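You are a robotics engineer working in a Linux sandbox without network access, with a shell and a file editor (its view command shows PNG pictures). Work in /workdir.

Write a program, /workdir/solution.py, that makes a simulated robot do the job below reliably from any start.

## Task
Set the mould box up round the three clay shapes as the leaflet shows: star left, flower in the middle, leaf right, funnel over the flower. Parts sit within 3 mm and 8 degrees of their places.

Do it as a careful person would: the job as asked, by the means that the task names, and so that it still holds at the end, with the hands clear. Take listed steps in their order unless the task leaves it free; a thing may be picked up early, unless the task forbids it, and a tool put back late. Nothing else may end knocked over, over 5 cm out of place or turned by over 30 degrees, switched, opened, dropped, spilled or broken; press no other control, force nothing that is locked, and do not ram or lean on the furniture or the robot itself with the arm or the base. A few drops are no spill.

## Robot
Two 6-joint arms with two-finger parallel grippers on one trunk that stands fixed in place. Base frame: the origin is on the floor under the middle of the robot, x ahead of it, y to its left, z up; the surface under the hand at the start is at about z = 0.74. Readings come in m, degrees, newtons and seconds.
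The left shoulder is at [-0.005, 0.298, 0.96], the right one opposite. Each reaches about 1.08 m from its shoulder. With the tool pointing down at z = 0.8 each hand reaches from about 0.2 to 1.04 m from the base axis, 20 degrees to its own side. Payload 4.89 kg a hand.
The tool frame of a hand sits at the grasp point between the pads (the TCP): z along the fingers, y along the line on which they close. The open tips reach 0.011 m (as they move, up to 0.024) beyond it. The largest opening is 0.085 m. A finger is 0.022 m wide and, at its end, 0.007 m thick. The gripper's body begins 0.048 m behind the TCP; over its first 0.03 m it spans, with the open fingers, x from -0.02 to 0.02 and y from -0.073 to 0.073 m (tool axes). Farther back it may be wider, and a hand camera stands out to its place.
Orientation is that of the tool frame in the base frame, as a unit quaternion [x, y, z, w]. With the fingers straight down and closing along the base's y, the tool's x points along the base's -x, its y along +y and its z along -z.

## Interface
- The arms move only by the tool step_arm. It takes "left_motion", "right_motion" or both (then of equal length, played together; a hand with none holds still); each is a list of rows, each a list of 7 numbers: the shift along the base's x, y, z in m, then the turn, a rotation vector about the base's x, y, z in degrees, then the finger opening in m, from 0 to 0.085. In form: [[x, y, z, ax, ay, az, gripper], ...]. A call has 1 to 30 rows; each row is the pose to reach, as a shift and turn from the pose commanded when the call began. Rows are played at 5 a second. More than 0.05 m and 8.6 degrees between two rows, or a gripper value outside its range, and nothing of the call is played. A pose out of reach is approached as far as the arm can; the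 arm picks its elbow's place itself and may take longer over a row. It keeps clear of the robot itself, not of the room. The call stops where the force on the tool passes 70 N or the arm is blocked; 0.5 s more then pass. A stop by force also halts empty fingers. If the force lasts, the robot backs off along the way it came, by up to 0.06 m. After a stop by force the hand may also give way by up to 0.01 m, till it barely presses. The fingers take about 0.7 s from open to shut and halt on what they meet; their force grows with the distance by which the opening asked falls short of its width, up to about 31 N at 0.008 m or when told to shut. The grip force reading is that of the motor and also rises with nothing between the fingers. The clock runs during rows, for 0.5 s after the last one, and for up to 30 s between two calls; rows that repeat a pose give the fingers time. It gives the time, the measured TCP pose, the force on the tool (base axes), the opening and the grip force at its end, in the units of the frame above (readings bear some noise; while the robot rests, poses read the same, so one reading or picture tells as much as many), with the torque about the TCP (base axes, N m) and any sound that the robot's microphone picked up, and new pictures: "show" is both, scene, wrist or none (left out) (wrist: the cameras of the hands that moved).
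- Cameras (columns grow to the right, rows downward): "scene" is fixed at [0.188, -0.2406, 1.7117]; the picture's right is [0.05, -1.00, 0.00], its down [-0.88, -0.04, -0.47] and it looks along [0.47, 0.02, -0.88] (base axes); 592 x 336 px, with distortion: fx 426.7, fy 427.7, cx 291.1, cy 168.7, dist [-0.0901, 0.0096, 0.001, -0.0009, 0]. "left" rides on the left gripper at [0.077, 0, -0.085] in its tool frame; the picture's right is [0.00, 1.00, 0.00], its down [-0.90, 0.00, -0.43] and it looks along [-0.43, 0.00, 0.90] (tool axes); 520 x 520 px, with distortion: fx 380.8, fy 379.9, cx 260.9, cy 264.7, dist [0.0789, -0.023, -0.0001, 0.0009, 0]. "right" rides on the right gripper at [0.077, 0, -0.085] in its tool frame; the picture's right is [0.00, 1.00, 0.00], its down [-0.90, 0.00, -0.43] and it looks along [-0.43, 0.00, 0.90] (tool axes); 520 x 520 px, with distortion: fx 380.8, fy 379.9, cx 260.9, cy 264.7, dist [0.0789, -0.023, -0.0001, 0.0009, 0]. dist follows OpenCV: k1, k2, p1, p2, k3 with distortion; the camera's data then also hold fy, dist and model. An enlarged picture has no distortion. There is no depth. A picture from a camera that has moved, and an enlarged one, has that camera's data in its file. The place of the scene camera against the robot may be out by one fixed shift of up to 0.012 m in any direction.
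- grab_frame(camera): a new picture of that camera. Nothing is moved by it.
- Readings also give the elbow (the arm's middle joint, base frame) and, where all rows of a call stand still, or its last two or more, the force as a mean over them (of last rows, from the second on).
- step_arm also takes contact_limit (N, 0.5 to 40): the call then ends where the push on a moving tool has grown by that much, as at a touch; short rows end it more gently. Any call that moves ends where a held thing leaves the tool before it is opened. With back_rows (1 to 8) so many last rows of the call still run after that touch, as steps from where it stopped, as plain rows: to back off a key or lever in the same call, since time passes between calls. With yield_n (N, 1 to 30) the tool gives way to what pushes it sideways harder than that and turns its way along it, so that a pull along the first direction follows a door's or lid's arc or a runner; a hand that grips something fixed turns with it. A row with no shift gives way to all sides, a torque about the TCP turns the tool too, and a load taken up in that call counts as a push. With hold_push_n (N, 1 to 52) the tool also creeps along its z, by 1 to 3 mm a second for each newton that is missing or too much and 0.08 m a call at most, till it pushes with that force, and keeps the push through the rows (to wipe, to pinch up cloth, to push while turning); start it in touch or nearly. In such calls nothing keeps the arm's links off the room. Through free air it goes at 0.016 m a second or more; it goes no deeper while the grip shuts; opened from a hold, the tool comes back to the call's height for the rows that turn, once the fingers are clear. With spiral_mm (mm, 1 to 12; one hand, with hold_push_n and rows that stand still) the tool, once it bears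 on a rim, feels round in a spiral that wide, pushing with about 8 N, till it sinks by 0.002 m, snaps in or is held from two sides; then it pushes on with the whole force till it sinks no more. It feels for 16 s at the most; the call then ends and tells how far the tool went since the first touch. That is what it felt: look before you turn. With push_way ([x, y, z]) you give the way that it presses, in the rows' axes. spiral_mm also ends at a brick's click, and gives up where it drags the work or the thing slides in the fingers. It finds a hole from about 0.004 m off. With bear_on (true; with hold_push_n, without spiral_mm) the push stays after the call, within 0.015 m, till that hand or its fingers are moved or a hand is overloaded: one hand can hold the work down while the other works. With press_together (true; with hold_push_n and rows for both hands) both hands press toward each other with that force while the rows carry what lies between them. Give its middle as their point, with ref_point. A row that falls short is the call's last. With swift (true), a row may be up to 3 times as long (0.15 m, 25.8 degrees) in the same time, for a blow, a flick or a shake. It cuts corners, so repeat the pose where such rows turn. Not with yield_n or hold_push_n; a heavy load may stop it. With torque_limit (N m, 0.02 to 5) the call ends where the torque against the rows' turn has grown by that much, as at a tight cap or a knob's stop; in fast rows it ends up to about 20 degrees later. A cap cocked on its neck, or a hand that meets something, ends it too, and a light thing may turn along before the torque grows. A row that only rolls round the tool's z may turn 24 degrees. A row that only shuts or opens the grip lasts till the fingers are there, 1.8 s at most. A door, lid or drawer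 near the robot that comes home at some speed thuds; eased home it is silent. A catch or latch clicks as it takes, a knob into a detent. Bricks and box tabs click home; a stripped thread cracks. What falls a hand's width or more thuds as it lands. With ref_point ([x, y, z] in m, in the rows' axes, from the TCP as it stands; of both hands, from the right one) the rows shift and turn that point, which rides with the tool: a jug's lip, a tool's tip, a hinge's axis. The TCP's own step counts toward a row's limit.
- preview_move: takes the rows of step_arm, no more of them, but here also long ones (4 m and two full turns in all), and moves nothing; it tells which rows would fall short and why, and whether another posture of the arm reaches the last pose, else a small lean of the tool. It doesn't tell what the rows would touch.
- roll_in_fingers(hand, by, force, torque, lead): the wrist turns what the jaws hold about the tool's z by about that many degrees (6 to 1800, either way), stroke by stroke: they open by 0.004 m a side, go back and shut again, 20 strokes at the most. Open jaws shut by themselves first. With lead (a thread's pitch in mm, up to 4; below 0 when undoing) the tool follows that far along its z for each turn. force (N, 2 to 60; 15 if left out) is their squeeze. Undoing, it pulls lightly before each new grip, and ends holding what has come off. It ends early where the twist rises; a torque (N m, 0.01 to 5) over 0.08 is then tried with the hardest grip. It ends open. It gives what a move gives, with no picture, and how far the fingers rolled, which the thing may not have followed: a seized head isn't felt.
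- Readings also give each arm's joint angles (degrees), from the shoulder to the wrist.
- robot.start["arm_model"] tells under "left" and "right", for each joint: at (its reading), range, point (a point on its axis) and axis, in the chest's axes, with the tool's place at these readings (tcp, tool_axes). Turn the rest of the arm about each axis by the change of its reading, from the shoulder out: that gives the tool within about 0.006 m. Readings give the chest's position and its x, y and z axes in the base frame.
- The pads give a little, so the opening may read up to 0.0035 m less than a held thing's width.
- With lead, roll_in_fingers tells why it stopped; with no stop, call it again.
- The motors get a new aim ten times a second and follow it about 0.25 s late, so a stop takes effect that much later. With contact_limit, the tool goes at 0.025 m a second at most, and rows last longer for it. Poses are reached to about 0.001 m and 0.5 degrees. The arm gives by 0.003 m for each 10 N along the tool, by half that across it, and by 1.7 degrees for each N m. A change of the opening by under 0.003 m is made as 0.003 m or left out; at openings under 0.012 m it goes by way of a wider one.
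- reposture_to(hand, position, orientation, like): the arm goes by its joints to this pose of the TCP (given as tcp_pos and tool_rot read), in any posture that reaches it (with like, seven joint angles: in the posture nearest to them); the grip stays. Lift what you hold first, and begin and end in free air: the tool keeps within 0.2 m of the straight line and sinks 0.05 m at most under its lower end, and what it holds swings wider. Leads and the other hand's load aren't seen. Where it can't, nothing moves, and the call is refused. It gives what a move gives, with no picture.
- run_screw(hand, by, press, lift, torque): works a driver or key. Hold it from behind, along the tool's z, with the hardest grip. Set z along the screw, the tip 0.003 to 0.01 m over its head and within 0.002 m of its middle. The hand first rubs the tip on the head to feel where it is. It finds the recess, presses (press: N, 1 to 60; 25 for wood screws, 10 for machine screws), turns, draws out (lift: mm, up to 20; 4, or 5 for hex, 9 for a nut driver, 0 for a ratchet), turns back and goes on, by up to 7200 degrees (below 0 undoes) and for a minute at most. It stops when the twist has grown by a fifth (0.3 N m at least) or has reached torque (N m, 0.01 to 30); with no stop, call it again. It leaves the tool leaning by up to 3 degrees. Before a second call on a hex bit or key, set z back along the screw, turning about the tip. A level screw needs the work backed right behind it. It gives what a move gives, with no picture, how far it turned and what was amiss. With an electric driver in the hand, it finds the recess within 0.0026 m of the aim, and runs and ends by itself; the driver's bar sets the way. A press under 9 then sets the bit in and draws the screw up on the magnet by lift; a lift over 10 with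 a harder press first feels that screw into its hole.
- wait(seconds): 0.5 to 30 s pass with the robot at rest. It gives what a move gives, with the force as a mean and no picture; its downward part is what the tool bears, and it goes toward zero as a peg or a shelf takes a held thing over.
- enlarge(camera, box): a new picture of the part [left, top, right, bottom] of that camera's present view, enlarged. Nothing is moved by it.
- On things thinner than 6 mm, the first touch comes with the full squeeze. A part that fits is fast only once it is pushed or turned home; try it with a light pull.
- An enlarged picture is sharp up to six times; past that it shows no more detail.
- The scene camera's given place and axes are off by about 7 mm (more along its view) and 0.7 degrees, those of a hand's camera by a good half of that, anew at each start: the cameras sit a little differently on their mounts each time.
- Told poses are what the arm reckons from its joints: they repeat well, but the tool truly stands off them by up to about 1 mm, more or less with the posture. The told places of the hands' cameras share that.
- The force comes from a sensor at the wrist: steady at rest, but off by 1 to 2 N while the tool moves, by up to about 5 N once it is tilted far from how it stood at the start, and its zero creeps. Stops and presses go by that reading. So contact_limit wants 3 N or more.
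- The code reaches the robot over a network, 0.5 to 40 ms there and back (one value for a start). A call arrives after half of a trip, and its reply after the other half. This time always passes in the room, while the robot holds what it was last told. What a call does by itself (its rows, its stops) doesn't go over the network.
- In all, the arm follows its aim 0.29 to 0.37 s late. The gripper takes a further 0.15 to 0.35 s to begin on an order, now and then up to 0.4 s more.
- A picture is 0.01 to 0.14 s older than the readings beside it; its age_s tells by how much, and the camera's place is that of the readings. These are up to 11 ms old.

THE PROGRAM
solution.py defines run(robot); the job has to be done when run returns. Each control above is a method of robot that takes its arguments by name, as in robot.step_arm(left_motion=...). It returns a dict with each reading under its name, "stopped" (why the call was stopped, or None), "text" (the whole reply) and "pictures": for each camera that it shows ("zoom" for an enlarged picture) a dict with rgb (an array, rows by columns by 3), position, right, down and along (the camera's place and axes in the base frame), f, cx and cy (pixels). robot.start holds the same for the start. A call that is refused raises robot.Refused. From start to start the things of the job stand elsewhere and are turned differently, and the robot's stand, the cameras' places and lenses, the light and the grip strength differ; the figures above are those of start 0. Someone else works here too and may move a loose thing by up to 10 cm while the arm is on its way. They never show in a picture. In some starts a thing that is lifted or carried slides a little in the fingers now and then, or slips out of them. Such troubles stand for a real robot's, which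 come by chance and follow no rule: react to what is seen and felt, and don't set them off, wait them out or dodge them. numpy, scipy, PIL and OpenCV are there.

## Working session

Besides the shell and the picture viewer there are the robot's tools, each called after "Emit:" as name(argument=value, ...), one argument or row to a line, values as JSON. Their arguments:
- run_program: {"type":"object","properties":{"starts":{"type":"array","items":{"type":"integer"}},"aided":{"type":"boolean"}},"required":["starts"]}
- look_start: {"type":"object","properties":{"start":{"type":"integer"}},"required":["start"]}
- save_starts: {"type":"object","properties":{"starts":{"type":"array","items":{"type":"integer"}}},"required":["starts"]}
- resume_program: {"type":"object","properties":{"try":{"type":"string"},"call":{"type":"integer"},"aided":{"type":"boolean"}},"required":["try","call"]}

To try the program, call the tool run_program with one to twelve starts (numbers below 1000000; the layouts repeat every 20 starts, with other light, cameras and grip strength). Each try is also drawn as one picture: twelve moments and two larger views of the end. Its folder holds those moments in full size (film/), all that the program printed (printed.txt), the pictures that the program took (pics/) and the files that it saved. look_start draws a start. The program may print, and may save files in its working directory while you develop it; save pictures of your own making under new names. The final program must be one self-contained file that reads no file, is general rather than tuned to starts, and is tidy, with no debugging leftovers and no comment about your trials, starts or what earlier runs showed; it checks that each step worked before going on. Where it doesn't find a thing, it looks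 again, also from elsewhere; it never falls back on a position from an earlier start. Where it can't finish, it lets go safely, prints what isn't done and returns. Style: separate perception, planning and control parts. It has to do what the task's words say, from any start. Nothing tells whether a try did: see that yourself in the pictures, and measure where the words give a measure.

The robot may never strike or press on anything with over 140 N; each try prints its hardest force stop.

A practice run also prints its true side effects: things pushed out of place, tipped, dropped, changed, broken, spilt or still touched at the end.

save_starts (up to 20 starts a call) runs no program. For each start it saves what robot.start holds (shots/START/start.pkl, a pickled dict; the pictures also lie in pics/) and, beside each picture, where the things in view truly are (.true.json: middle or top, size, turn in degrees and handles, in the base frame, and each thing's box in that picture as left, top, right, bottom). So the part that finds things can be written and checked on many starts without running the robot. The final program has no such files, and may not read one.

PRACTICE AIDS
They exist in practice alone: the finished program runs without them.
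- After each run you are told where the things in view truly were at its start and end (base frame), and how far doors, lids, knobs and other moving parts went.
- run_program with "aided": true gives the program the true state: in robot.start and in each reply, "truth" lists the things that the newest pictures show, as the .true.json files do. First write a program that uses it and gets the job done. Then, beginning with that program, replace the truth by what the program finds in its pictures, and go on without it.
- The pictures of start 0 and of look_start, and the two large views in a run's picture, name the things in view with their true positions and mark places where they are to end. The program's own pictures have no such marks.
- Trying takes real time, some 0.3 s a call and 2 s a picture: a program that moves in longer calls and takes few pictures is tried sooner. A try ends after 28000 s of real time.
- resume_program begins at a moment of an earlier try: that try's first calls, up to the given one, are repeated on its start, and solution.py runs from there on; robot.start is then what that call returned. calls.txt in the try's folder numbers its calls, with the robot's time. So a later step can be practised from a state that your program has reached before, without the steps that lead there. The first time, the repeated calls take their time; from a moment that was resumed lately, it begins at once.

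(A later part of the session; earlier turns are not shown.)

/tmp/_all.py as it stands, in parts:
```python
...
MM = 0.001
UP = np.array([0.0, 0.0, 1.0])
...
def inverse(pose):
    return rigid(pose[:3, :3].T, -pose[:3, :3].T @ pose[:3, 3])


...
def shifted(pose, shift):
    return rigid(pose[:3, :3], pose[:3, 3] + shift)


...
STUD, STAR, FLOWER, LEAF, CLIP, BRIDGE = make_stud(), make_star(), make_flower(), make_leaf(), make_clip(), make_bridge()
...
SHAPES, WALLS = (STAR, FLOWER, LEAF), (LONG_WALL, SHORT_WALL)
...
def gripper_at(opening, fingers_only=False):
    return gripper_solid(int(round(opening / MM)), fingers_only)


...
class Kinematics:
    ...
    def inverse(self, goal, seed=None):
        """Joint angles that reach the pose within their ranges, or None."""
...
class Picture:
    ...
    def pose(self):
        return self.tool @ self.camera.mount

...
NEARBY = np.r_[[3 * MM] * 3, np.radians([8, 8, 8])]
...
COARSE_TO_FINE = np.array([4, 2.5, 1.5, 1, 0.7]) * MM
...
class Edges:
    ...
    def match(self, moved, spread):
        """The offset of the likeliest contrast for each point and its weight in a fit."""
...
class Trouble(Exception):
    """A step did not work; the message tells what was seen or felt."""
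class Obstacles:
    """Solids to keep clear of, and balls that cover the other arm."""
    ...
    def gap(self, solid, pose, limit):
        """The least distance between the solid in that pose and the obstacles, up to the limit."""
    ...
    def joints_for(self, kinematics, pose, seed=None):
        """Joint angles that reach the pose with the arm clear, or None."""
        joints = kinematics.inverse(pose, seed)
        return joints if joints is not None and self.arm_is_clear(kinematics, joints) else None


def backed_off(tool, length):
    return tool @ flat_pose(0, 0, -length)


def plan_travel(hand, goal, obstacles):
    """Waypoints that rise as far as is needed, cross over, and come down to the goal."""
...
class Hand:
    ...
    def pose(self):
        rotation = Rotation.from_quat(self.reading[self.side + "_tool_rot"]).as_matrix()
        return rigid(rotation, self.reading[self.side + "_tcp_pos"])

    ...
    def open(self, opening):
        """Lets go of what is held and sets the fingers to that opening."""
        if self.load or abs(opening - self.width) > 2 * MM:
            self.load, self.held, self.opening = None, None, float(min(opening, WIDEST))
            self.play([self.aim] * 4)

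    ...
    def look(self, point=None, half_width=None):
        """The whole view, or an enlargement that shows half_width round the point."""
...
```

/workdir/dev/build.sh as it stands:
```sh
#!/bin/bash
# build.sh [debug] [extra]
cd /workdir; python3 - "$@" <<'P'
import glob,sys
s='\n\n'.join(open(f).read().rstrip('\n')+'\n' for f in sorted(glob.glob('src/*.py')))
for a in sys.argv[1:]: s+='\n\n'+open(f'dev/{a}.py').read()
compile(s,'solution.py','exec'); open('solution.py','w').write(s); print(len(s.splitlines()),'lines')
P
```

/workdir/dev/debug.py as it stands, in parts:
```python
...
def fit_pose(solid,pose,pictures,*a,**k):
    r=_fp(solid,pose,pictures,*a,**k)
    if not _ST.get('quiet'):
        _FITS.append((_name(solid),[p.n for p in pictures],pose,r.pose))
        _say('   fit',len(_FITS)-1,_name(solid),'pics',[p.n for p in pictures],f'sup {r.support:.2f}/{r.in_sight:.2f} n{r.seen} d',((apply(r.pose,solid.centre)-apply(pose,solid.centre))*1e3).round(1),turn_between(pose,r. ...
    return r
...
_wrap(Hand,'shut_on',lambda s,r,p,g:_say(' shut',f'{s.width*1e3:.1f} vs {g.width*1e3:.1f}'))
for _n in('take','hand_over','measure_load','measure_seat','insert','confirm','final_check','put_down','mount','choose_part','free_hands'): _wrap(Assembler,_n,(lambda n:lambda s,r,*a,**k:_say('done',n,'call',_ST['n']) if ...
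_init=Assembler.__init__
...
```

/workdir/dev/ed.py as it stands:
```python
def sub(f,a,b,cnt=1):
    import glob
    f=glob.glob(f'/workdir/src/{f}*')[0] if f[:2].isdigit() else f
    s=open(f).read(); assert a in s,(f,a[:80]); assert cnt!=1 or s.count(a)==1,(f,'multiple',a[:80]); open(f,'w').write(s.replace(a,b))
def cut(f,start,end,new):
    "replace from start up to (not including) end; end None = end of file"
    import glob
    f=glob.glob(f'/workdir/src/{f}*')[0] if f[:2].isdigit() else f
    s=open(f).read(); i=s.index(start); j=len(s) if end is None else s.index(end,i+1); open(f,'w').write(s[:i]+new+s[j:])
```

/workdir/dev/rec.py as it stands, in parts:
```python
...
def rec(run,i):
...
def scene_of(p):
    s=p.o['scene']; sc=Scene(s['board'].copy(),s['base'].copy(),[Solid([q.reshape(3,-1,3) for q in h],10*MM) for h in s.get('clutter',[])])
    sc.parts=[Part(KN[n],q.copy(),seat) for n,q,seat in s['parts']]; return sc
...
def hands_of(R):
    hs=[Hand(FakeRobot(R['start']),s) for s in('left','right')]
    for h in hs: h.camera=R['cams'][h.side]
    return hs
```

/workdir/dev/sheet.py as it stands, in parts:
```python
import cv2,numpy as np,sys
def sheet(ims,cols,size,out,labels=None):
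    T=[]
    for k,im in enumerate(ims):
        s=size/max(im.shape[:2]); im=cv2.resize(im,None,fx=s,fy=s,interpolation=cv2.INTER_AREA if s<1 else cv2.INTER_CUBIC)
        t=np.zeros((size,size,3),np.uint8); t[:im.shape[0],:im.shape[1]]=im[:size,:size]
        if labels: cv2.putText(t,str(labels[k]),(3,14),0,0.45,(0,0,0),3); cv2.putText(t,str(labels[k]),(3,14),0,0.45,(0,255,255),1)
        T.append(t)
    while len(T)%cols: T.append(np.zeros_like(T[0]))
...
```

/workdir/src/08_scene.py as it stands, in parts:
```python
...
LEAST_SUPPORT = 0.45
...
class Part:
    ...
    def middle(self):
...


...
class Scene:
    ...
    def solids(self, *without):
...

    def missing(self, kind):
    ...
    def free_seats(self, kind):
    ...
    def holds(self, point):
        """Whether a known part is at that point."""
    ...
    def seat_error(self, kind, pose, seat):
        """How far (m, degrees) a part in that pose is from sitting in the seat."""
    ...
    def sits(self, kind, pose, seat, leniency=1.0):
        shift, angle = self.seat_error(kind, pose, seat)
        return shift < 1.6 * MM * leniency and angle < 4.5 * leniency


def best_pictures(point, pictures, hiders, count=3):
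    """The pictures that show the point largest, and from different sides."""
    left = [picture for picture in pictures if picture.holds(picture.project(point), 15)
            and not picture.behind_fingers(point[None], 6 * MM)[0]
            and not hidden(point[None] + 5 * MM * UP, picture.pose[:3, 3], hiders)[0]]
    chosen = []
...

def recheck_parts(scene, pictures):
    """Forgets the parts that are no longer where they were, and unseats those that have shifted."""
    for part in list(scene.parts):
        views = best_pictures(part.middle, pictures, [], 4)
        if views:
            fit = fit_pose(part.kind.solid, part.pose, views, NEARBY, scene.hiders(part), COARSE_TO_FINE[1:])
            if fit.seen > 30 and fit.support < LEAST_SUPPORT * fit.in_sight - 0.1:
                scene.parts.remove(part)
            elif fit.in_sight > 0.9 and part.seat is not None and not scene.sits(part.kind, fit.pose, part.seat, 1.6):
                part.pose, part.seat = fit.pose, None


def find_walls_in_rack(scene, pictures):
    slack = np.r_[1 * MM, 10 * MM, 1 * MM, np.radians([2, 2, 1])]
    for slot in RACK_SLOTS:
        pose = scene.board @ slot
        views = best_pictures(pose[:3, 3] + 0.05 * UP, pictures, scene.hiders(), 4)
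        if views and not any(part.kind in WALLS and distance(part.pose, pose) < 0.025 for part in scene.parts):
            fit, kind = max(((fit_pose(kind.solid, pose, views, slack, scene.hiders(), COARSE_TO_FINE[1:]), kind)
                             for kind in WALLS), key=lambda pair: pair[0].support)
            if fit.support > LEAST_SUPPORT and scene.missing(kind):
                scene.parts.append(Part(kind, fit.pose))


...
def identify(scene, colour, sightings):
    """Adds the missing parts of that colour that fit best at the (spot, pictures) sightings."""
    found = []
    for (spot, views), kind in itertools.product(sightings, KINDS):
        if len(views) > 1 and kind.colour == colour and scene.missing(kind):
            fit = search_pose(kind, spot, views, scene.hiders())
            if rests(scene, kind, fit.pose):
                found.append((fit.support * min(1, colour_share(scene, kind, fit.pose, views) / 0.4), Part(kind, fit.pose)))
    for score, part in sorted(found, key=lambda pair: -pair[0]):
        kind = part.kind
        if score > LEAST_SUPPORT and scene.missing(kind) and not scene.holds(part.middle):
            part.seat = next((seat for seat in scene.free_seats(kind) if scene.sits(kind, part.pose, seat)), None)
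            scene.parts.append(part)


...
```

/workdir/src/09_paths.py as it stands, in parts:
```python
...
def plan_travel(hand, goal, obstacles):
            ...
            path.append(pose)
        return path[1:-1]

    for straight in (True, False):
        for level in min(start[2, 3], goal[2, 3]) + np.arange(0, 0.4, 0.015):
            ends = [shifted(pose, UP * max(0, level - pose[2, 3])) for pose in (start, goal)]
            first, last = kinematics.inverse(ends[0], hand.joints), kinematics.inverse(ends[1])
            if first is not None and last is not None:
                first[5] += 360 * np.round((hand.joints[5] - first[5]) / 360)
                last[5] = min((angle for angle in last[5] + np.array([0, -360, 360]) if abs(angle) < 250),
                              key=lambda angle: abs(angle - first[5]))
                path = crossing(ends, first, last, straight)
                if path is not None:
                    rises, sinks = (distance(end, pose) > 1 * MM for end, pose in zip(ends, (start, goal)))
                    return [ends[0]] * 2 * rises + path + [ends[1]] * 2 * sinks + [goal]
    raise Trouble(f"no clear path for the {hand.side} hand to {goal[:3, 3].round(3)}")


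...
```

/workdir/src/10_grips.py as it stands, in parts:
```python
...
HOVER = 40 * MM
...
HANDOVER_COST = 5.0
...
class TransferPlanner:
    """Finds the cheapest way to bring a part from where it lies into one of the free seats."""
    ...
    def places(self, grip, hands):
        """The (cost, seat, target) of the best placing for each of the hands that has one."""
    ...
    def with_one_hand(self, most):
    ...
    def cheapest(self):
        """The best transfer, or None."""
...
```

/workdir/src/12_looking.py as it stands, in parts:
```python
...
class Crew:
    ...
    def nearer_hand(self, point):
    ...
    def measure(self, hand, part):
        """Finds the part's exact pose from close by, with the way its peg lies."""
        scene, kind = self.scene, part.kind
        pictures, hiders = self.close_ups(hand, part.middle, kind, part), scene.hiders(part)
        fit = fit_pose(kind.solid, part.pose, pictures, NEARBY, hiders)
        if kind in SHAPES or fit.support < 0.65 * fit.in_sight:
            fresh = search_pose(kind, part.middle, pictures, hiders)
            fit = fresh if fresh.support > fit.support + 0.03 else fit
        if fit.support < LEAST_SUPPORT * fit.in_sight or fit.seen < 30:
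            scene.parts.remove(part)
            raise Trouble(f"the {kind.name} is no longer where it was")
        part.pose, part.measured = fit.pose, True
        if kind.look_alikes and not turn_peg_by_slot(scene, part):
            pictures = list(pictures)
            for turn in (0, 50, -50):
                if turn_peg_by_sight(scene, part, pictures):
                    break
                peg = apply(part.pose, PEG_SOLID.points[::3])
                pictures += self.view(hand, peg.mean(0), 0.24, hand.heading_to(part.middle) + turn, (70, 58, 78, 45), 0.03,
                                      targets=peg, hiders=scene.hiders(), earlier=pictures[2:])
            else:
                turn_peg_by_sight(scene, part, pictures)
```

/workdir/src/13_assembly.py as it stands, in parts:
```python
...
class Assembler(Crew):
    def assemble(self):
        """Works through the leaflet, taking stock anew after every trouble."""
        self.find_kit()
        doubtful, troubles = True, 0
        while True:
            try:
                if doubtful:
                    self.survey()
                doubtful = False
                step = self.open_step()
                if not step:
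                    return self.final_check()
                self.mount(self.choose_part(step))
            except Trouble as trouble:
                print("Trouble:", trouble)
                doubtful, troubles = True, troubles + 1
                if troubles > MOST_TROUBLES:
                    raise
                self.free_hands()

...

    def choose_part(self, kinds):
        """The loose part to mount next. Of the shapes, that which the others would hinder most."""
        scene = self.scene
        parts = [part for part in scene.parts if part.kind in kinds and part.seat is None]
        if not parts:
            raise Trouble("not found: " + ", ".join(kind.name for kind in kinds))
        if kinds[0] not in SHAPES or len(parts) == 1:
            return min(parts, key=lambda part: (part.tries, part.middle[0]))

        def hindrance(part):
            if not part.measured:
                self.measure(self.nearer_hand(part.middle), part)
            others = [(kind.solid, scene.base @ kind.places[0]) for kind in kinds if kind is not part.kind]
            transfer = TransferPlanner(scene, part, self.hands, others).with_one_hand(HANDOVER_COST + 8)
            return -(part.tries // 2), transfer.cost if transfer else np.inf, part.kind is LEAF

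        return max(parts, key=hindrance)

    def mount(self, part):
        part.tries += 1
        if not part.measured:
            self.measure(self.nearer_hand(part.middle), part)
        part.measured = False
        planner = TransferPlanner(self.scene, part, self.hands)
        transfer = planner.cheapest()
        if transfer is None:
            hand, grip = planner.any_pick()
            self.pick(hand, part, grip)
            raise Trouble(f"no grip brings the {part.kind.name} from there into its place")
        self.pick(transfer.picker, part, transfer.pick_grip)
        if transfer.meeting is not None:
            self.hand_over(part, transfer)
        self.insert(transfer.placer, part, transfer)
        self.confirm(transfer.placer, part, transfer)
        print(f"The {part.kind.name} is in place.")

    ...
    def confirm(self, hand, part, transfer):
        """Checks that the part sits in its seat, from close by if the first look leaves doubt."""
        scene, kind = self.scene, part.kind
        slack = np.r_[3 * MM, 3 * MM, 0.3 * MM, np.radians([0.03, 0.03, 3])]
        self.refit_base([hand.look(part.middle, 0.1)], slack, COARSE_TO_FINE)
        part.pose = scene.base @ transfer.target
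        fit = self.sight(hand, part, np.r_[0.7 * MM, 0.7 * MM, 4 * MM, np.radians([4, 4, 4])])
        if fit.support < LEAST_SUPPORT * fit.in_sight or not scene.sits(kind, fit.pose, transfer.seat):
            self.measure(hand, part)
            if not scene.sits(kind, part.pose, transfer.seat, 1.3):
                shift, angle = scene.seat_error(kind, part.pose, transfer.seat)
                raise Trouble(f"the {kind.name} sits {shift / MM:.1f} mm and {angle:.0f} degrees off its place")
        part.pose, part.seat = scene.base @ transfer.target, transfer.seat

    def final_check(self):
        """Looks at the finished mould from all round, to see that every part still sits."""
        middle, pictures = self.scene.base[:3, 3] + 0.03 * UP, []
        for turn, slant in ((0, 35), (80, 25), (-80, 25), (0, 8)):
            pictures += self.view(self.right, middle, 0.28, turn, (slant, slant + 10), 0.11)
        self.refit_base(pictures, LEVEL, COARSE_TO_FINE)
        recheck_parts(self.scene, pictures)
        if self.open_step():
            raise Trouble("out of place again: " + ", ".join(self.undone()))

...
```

```bash
cd /workdir; f=runs/011_start5/log.txt; grep -n -B4 -A1 "TROUBLE" $f | head -16 | cut -c1-170; n=$(grep -n "TROUBLE" $f | sed -n 2p | cut -d: -f1); sed -n "$((n-5)),$((n+36))p" $f | cut -c1-150
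```

```text
107-[247s cpu33]    fit 68 peg pics [47, 48, 49] sup 0.10/0.32 n37 d [ 0.   0.3 -0.1] [ 0.1 -0.1 -0.8]
108-[251s cpu33]    fit 69 peg pics [47, 48, 49, 50] sup 0.38/0.49 n74 d [ 0.4 -0.1 -0. ] [-0.   0.   0.3]
109-[251s cpu33]    fit 70 peg pics [47, 48, 49, 50] sup 0.29/0.48 n76 d [ 0.3 -0.2 -0.1] [-0.1 -0.  -3.9]
110-[251s cpu33]    fit 71 peg pics [47, 48, 49, 50] sup 0.28/0.52 n80 d [-0.7  0.5  0.4] [-0.1  0.4  1.9]
111:[251s cpu34] TROUBLE in choose_part/measure no clear path for the right hand to [ 0.59 -0.27  0.83]
112-[298s cpu34]    fit 72 base pics [51, 52, 53, 54, 55, 56, 57, 58, 59] sup 0.81/1.00 n6993 d [ 0.1  0.  -0.1] [-0.   0.   0.1]
--
299-[694s cpu44] done mount call 360
300-[710s cpu44]    fit 180 clip pics [130, 131] sup 0.95/1.00 n689 d [ 0.3 -0.1  0.5] [ 0.  -0.2 -0.1]
301-[710s cpu44] measured right clip [ 665.3 -204.   760.7] [ 668.5 -193.7  751.8] t0.1 y-152.6
302-[710s cpu45] PLAN clip cost 0.5 right->right w 18/18 gripcost 0.2 tilt 0/0 seat 1 tcp [21.5  0.  29.4]
303:[712s cpu45] TROUBLE in mount/take no clear path for the right hand to [ 0.65 -0.2   0.82]
304-[760s cpu46]    fit 181 base pics [132, 133, 134, 135, 136, 137, 138, 139, 140] sup 0.79/1.00 n4311 d [-0.1  0.1  0.2] [-0.   0.   0.1]
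--
328-[770s cpu47]    fit 204 leaf pics [141, 142] sup 0.89/1.00 n346 d [ 0.3 -0.8  0.9] [-7.5  4.1 -0.1]
329-[770s cpu48]    search 205 leaf [628. -71. 776.] pics [141, 142] sup 0.89/1.00 [628.6 -72.1 774.6] t1.0 y-0.3
[694s cpu44]    fit 179 clip pics [129] sup 0.94/1.00 n274 d [-0.5 -0.4  0.3] [ 0.4  0.9 -0. ]
[694s cpu44] done mount call 360
[710s cpu44]    fit 180 clip pics [130, 131] sup 0.95/1.00 n689 d [ 0.3 -0.1  0.5] [ 0.  -0.2 -0.1]
[710s cpu44] measured right clip [ 665.3 -204.   760.7] [ 668.5 -193.7  751.8] t0.1 y-152.6
[710s cpu45] PLAN clip cost 0.5 right->right w 18/18 gripcost 0.2 tilt 0/0 seat 1 tcp [21.5  0.  29.4]
[712s cpu45] TROUBLE in mount/take no clear path for the right hand to [ 0.65 -0.2   0.82]
[760s cpu46]    fit 181 base pics [132, 133, 134, 135, 136, 137, 138, 139, 140] sup 0.79/1.00 n4311 d [-0.1  0.1  0.2] [-0.   0.   0.1]
[760s cpu46]    fit 182 long wall pics [140, 136] sup 0.92/1.00 n346 d [0.  0.1 0.5] [-0.2  0.4 -0.2]
[760s cpu46]    fit 183 short wall pics [134, 140, 135, 132] sup 0.81/1.00 n411 d [ 0.4 -1.  -0.8] [-2.1  0.5  0.3]
[760s cpu46]    fit 184 long wall pics [140, 135] sup 0.87/0.91 n269 d [ 0.2 -0.4 -0.9] [ 0.1 -0.4  0. ]
[760s cpu46]    fit 185 short wall pics [135, 140, 136, 138] sup 0.65/0.82 n325 d [-0.5  0.2 -0.5] [ 0.1 -0.1  0.1]
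[760s cpu46]    fit 186 stud pics [140, 135, 132] sup 0.63/1.00 n186 d [ 0.   2.2 -0.2] [6.7 0.4 5.3]
[760s cpu46]    fit 187 stud pics [140, 135, 136] sup 0.82/1.00 n188 d [-0.2  0.  -0.5] [-0.7  0.1  4.3]
[760s cpu46]    fit 188 clip pics [139, 136, 138, 140] sup 0.88/1.00 n1258 d [-0.2  0.1 -0.4] [-0.2 -0.5 -0. ]
[760s cpu47]    fit 189 clip pics [139, 136, 138] sup 0.90/1.00 n961 d [ 0.1 -0.3  0. ] [-0.2 -0.9  0.1]
[760s cpu47]    fit 190 clip pics [135, 140, 132, 138] sup 0.76/1.00 n1237 d [-0.6 -0.4  0.2] [-0.2 -0.1  0.4]
[760s cpu47]    fit 191 clip pics [133] sup 0.97/1.00 n281 d [-1.  -0.2  0.3] [-2.   1.  -1.4]
[760s cpu47]    fit 192 flower pics [140, 135, 136] sup 0.66/1.00 n628 d [ 0.2  0.4 -0.6] [-1.1  0.3  0.2]
[760s cpu47]    fit 193 leaf pics [140, 135, 136, 138] sup 0.68/0.90 n311 d [ 0.2  0.4 -0. ] [ 6.7 -3.7 -0.3]
[760s cpu47]    fit 194 bridge pics [136, 139, 138, 137] sup 0.74/1.00 n1782 d [ 0.1 -0.2  0.1] [-0.  -0.3  0.1]
[760s cpu47]    fit 195 star pics [134, 140, 135] sup 0.60/1.00 n457 d [-0.4  0.4 -0.3] [1.  1.3 0.2]
[760s cpu47]    fit 196 long wall pics [134, 133, 132] sup 0.16/1.00 n662 d [ 1.6 -0.2  1.5] [1.2 1.5 0.3]
[760s cpu47]    fit 197 short wall pics [134, 133, 132] sup 0.31/1.00 n375 d [ 1.1 -1.8  1.3] [ 1.4  2.6 -0.1]
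[760s cpu47]    fit 198 long wall pics [134, 132, 133] sup 0.09/1.00 n699 d [-0.3  0.4 -1.6] [-2.6 -0.2  0.5]
[760s cpu47]    fit 199 short wall pics [134, 132, 133] sup 0.21/1.00 n429 d [-0.6 -4.  -1.2] [-3.9  0.1 -0.2]
[760s cpu47]    fit 200 long wall pics [134, 132, 133] sup 0.10/1.00 n695 d [0.  3.  2.6] [ 0.9 -0.4  0.2]
[760s cpu47]    fit 201 short wall pics [134, 132, 133] sup 0.16/1.00 n465 d [-0.  -2.4  2.8] [ 0.3 -0.8 -0.1]
[760s cpu47]    fit 202 long wall pics [132, 134] sup 0.18/1.00 n439 d [ 0.5  0.6 -0.2] [ 0.  1. -0.]
[760s cpu47]    fit 203 short wall pics [132, 134] sup 0.34/1.00 n269 d [ 0.5  1.  -0.1] [-0.4  1.  -0.3]
[760s cpu47] survey [('long wall', 0, 669, -30, 788, 0), ('short wall', 0, 628, 38, 788, 0), ('long wall', 1, 588, -30, 788, 0), ('short wall', 1, 628
[770s cpu47]    fit 204 leaf pics [141, 142] sup 0.89/1.00 n346 d [ 0.3 -0.8  0.9] [-7.5  4.1 -0.1]
[770s cpu48]    search 205 leaf [628. -71. 776.] pics [141, 142] sup 0.89/1.00 [628.6 -72.1 774.6] t1.0 y-0.3
[770s cpu48] measured right leaf [628.6 -72.1 776.6] [628.6 -72.1 774.6] t0.9 y-0.3
[770s cpu48] PLAN leaf None
[770s cpu48] TROUBLE in mount the fingers find no room round the leaf
[814s cpu49]    fit 206 base pics [143, 144, 145, 146, 147, 148, 149, 150, 151] sup 0.77/1.00 n4947 d [ 0.1  0.  -0.1] [-0.   0.   0.1]
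[814s cpu49]    fit 207 long wall pics [151, 146, 147] sup 0.90/1.00 n504 d [ 0.5  0.8 -2. ] [-0.4  1.2 -0.3]
[814s cpu49]    fit 208 short wall pics [145, 146, 151, 143] sup 0.75/1.00 n408 d [-1.3  0.1 -1. ] [-0.1  0.1  0.1]
[814s cpu49]    fit 209 long wall pics [151, 146, 147, 149] sup 0.81/1.00 n552 d [ 0.3  1.2 -0.3] [-0.9 -0.5 -0.2]
[814s cpu49]    fit 210 short wall pics [146, 151, 147] sup 0.72/0.86 n244 d [-0.5  0.5 -0.5] [0.8 0.1 0.1]
[814s cpu49]    fit 211 stud pics [146, 151, 144, 147] sup 0.55/0.82 n189 d [-0.3  1.8 -0.9] [6.4 3.9 4.8]
[814s cpu49]    fit 212 stud pics [151, 146, 147] sup 0.84/1.00 n187 d [-0.2 -0.1 -0.6] [-2.2  0.2  4.6]
```

```bash
cd /workdir; cat > dev/brief.py <<'E'
import sys,re
# one line per part: plan, touches, confirm fit
for f in sys.argv[1:]:
    L=open(f'/workdir/runs/{f}/log.txt').read().splitlines(); print('==',f,L[-1][:16]); cur=''; last=''; minsup=1
    for k,l in enumerate(L):
        b=re.sub(r'^\[.*?\] *','',l)
        if b.startswith('PLAN'): cur=re.sub(r' gripcost| seat.*|PLAN |cost ','',b).replace('right','R').replace('left','L')
        elif b.startswith('shut'): cur+=' |'+b.split()[1]
        elif b.startswith('creep') and ('TOUCH' in b or abs(float(re.findall(r'F \[(.*?)\]',b)[0].split()[2]))>2.5):
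            e=re.findall(r'\[(.*?)\]',b); cur+=f" {'T' if 'TOUCH' in b else 'f'}{float(e[0].split()[2]):.1f}({','.join(f'{float(x):.0f}' for x in e[1].split())})"
        elif b.startswith('fit'): last=re.sub(r'fit \d+ .*? sup ','',b); last=re.sub(r' +',' ',last)
        elif b.startswith('done mount'): print(' ',cur,'=>',last); cur=''
        elif re.match('TROUBLE|STOPPED|TEXT|Traceback',b): print('  !!',cur,l[:170]); cur=''
E
python3 dev/brief.py 011_start8 011_start10
```

```text
== 011_start8 [798s cpu48] don
  stud 1.1 L->L w 13/13 0.7 tilt 1/0 |12.2 f1.0(-0,1,3) => 0.96/1.00 n96 d [ 0.3 -0.1 0. ] [0.9 0.7 0.6]
  stud 0.6 R->R w 13/13 0.4 tilt 1/0 |12.2 f0.9(-1,-1,3) => 0.96/1.00 n98 d [-0.1 0. 1. ] [-0.4 0.6 -0.2]
  leaf 0.6 R->R w 25/25 0.2 tilt 1/0 |24.8 T1.4(-0,-0,1) => 0.74/1.00 n180 d [0.1 0. 1.3] [-0.3 0. 0.2]
  flower 0.7 R->R w 30/30 0.2 tilt 1/0 |30.3 => 0.80/1.00 n255 d [-0.1 0. 0.2] [ 0.2 -0.1 -0. ]
  star 0.7 R->R w 30/30 0.4 tilt 0/0 |30.3 => 0.93/1.00 n215 d [0. 0.1 0.5] [-0.3 -0.2 -0. ]
  long wall 0.1 R->R w 6/6 0.0 tilt 1/0 |6.1 => 0.99/1.00 n151 d [ 0.1 0. -0.5] [-0.2 0.2 0.2]
  long wall 0.4 L->L w 6/6 0.0 tilt 1/0 |6.1 T11.8(-0,2,1) f1.5(-0,1,4) => 1.00/1.00 n148 d [ 0. -0.4 0.3] [-0.8 0.1 0.1]
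  short wall 0.1 R->R w 6/6 0.0 tilt 0/0 |6.1 => 0.99/1.00 n87 d [-0.5 0.1 0.4] [-0.1 0.7 0.2]
  short wall 0.4 L->L w 6/6 0.0 tilt 0/0 |6.1 => 0.95/1.00 n151 d [-0.3 -0.1 0.6] [-0.4 -0.4 -0. ]
  clip 0.4 R->R w 18/18 0.2 tilt 0/0 |18.0 => 0.95/1.00 n239 d [-0.4 0.1 0.6] [ 2. -0.5 -0.1]
  clip 0.3 R->R w 18/18 0.2 tilt 0/0 |18.0 => 0.86/1.00 n242 d [ 0.1 -0.4 0.6] [-0.9 -0.2 -0.1]
  clip 0.5 R->R w 18/18 0.2 tilt 1/0 |18.0 => 0.95/1.00 n241 d [0.3 0.2 0.3] [0.5 0.2 0.1]
  clip 0.4 R->R w 18/18 0.2 tilt 1/0 |18.0 => 0.93/1.00 n274 d [0.3 0.1 0.6] [-0.3 -0.3 0.1]
  bridge 0.3 R->R w 46/46 0.0 tilt 0/0 |45.6 f0.8(-1,0,3) => 0.79/1.00 n387 d [ 0.7 -0.2 1. ] [ 0.3 -0.3 -0.2]
== 011_start10 [912s cpu54] don
  stud 0.7 L->L w 13/13 0.4 tilt 1/0 |12.4 => 0.94/1.00 n64 d [ 0.4 0.1 -0.8] [ 0.4 -0.5 0.5]
  stud 0.7 L->L w 13/13 0.4 tilt 1/0 |12.4 => 0.93/1.00 n65 d [ 0.4 -0.7 -0.7] [-0.1 -0.3 -0.8]
  flower 5.5 L->R w 6/30 0.1 tilt 0/0 |6.0 |30.4 => 0.86/1.00 n250 d [-0.1 -0.1 -0.2] [-0.4 0.8 0.2]
  leaf 2.5 R->R w 42/42 2.2 tilt 1/0 |42.0 T10.1(-0,-0,1) f1.8(-1,0,3) => 0.90/1.00 n179 d [ 0.2 -0.1 1.4] [-0.3 0.3 0.6]
  star 0.7 L->L w 30/30 0.4 tilt 0/0 |30.4 T7.9(0,0,-0) => 0.94/1.00 n216 d [-0.1 1.1 0.1] [-0.4 -0. 0.2]
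  long wall 0.2 L->L w 6/6 0.0 tilt 1/0 |6.0 => 0.99/1.00 n151 d [ 0. 0.2 -1.1] [-0.3 0. -0.1]
  long wall 0.4 L->L w 6/6 0.0 tilt 1/0 |6.0 T10.7(0,-0,-0) f1.4(0,0,3) => 1.00/1.00 n151 d [ 0. 0.3 -0.3] [-0.7 0.1 0.2]
  short wall 0.1 R->R w 6/6 0.0 tilt 0/0 |6.0 => 1.00/1.00 n91 d [-0.1 0.1 -0.1] [-0.1 1.1 -0.1]
  short wall 0.2 L->L w 6/6 0.0 tilt 0/0 |6.0 => 0.95/1.00 n151 d [-0.2 -0.1 0.7] [-0.6 -0.1 -0.2]
  clip 0.5 L->L w 18/18 0.2 tilt 1/0 |18.0 => 0.96/1.00 n235 d [0.7 0.1 1. ] [-0.4 -1.7 0.8]
  clip 0.2 R->R w 18/18 0.2 tilt 1/0 |18.0 => 0.96/1.00 n239 d [-0.1 0.2 0.5] [-1.4 0.7 -0. ]
  clip 0.3 L->L w 18/18 0.2 tilt 0/0 |18.0 => 0.96/1.00 n233 d [0.4 0.5 1.1] [0.3 0.2 0.4]
  clip 0.2 R->R w 18/18 0.2 tilt 0/0 |18.0 => 0.99/1.00 n274 d [-0.3 0.6 0.2] [-0.3 1.2 0.2]
  bridge 0.1 R->R w 46/46 0.0 tilt 0/0 |45.6 => 0.84/1.00 n383 d [-0.1 0.1 -0.2] [0.1 0.3 0.1]
```

```bash
cd /workdir/dev; grep -n "" ../runs/011_start5/calls.txt | sed -n '365,371p' | cut -c1-260; cat > p2.py <<'E'
from rec import *
import env
R=rec('011',5); H=hands_of(R); h=H[1]
for n in (131,):
    p=R['P'][n]; sc=scene_of(p); j=h.kinematics.inverse(p.tool); print(p.tool,j)
    part=min(sc.parts,key=lambda q:np.linalg.norm(q.middle-[.665,-.204,.76])); T=TransferPlanner(sc,part,H).cheapest()
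    goal=backed_off(part.pose@T.pick_grip.tool,HOVER); print(goal,h.kinematics.inverse(goal))
    h.aim=p.tool; h.opening=.027; jj=np.zeros(7); jj[h.kinematics.used]=j; h.reading=dict(h.reading); h.reading['right_joint angles']=jj
    print(h.kinematics.low,h.kinematics.high)
    ob=Obstacles(sc.solids())
    for z in(0,.05,.1,.2): print([ (ob.gap(gripper_at(.027),shifted(q,UP*z),.03).round(3) if hasattr(ob.gap(gripper_at(.027),shifted(q,UP*z),.03),'round') else .03, ob.joints_for(h.kinematics,shifted(q,UP*z))) for q in(p.tool,goal)])
    try: print(len(plan_travel(h,goal,ob)))
    except Trouble as t: print(t)
E
python3 p2.py
```

```text
365:365 710.0 s step_arm
366:366 710.0 s enlarge
367:367 712.2 s step_arm
368:368 717.8 s step_arm
369:369 720.2 s step_arm
370:370 724.7 s step_arm
371:371 724.7 s grab_frame
[[-0.497 -0.864  0.084  0.652]
 [-0.851  0.504  0.149 -0.224]
 [-0.171  0.003 -0.985  0.856]
 [ 0.     0.     0.     1.   ]] [  2.622  25.62  105.491 136.344  81.654 -56.708]
[[ 0.887  0.462 -0.005  0.649]
 [ 0.462 -0.887 -0.002 -0.203]
 [-0.005 -0.    -1.     0.821]
 [ 0.     0.     0.     1.   ]] [  7.919  31.372 100.123 131.193  90.096 160.403]
[-166.  -91.   12.  -62.   18. -171.] [166. 108. 160. 269. 162. 171.]
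[(0.03, array([  2.622,  25.62 , 105.491, 136.344,  81.654, -56.708])), (np.float64(0.028), array([  7.919,  31.372, 100.123, 131.193,  90.096, 160.403]))]
[(0.03, array([  2.622,  21.372, 102.823, 129.428,  81.654, -56.708])), (0.03, array([  7.919,  27.144,  97.892, 124.734,  90.096, 160.403]))]
[(0.03, array([  2.623,  17.859,  99.318, 122.41 ,  81.654, -56.707])), (0.03, array([  7.92 ,  23.567,  94.821, 118.086,  90.096, 160.404]))]
[(0.03, array([  2.624,  13.215,  89.804, 108.253,  81.654, -56.706])), (0.03, array([  7.92 ,  18.62 ,  86.102, 104.42 ,  90.096, 160.403]))]
no clear path for the right hand to [ 0.649 -0.203  0.821]
```

```bash
cd /workdir/dev; python3 - <<'E'
from ed import *
cut('09','''                first[5] += 360''','''                path = crossing''','')
cut('08','def recheck_parts','def find_walls_in_rack','''def recheck_parts(scene, pictures):
    """Forgets the loose parts that are no longer where they were, and marks the seated ones that
    seem to have shifted as loose, so that they get a closer look."""
    for part in list(scene.parts):
        hiders = scene.hiders(part)
        views = best_pictures(part.middle, pictures, [], 4)
        if not views:
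            continue
        fit = fit_pose(part.kind.solid, part.pose, views, NEARBY, hiders, COARSE_TO_FINE[1:])
        gone = fit.seen > 30 and fit.support < LEAST_SUPPORT * fit.in_sight - 0.1
        if part.seat is None:
            if gone:
                scene.parts.remove(part)
        elif fit.in_sight > 0.9:
            in_seat = fit_pose(part.kind.solid, part.pose, views, NEARBY / 8, hiders, COARSE_TO_FINE[3:])
            if gone or fit.support > in_seat.support + 0.1 and not scene.sits(part.kind, fit.pose, part.seat, 1.6):
                part.seat = None


''')
sub('08','''        return shift < 1.6 * MM * leniency and angle < 4.5 * leniency
''','''        return shift < 1.6 * MM * leniency and angle < 4.5 * leniency

    def settle(self, part):
        """Notes that the part is in place if it sits in a free seat."""
        for seat in self.free_seats(part.kind):
            if self.sits(part.kind, part.pose, seat, 1.3):
                part.pose, part.seat = self.base @ part.kind.places[seat], seat
''')
sub('08','''        kind = part.kind
        if score > LEAST_SUPPORT and scene.missing(kind) and not scene.holds(part.middle):
            part.seat = next((seat for seat in scene.free_seats(kind) if scene.sits(kind, part.pose, seat)), None)
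            scene.parts.append(part)
''','''        if score > LEAST_SUPPORT and scene.missing(part.kind) and not scene.holds(part.middle):
            scene.parts.append(part)
''')
sub('12','''        part.pose, part.measured = fit.pose, True
        if kind.look_alikes and not''','''        part.pose, part.measured = fit.pose, True
        scene.settle(part)
        if kind.look_alikes and not''')
sub('13','''                self.mount(self.choose_part(step))
''','''                self.advance(step)
''')
cut('13','    def choose_part','''        planner = TransferPlanner(self.scene''','''    def advance(self, kinds):
        """Takes a close look at the next loose part of these kinds, or mounts it if it has had one.
        All shapes get their look first, since that which the others would hinder most goes first."""
        scene = self.scene
        parts = sorted((part for part in scene.parts if part.kind in kinds and part.seat is None),
                       key=lambda part: (part.tries, part.middle[0]))
        if not parts:
            raise Trouble("not found: " + ", ".join(kind.name for kind in kinds))
        parts = parts if kinds[0] in SHAPES else parts[:1]
        for part in parts:
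            if not part.measured:
                return self.measure(self.nearer_hand(part.middle), part)

        def hindrance(part):
            others = [(kind.solid, scene.base @ kind.places[0]) for kind in kinds if kind is not part.kind]
            transfer = TransferPlanner(scene, part, self.hands, others).with_one_hand(HANDOVER_COST + 8)
            return -(part.tries // 2), transfer.cost if transfer else np.inf, part.kind is LEAF

        return self.mount(max(parts, key=hindrance) if len(parts) > 1 else parts[0])

    def mount(self, part):
        part.tries, part.measured = part.tries + 1, False
''')
cut('13','''        if fit.support < LEAST_SUPPORT * fit.in_sight or not scene.sits(kind, fit.pose, transfer.seat):''','    def final_check','''        if fit.support > LEAST_SUPPORT * fit.in_sight and scene.sits(kind, fit.pose, transfer.seat):
            scene.settle(part)
        else:
            self.measure(hand, part)
        if part.seat is None:
            shift, angle = scene.seat_error(kind, part.pose, transfer.seat)
            raise Trouble(f"the {kind.name} sits {shift / MM:.1f} mm and {angle:.0f} degrees off its place")

''')
sub('08','''        if part.seat is None:
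            if gone:''','''        part.measured = False
        if part.seat is None:
            if gone:''')
sub('debug.py',"'choose_part',","'advance',")
E
grep -n "def confirm" -A18 ../src/13_assembly.py; ./build.sh debug
```

```text
165:    def confirm(self, hand, part, transfer):
166-        """Checks that the part sits in its seat, from close by if the first look leaves doubt."""
167-        scene, kind = self.scene, part.kind
168-        slack = np.r_[3 * MM, 3 * MM, 0.3 * MM, np.radians([0.03, 0.03, 3])]
169-        self.refit_base([hand.look(part.middle, 0.1)], slack, COARSE_TO_FINE)
170-        part.pose = scene.base @ transfer.target
171-        fit = self.sight(hand, part, np.r_[0.7 * MM, 0.7 * MM, 4 * MM, np.radians([4, 4, 4])])
172-        if fit.support > LEAST_SUPPORT * fit.in_sight and scene.sits(kind, fit.pose, transfer.seat):
173-            scene.settle(part)
174-        else:
175-            self.measure(hand, part)
176-        if part.seat is None:
177-            shift, angle = scene.seat_error(kind, part.pose, transfer.seat)
178-            raise Trouble(f"the {kind.name} sits {shift / MM:.1f} mm and {angle:.0f} degrees off its place")
179-
180-    def final_check(self):
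181-        """Looks at the finished mould from all round, to see that every part still sits."""
182-        middle, pictures = self.scene.base[:3, 3] + 0.03 * UP, []
183-        for turn, slant in ((0, 35), (80, 25), (-80, 25), (0, 8)):
2118 lines
```

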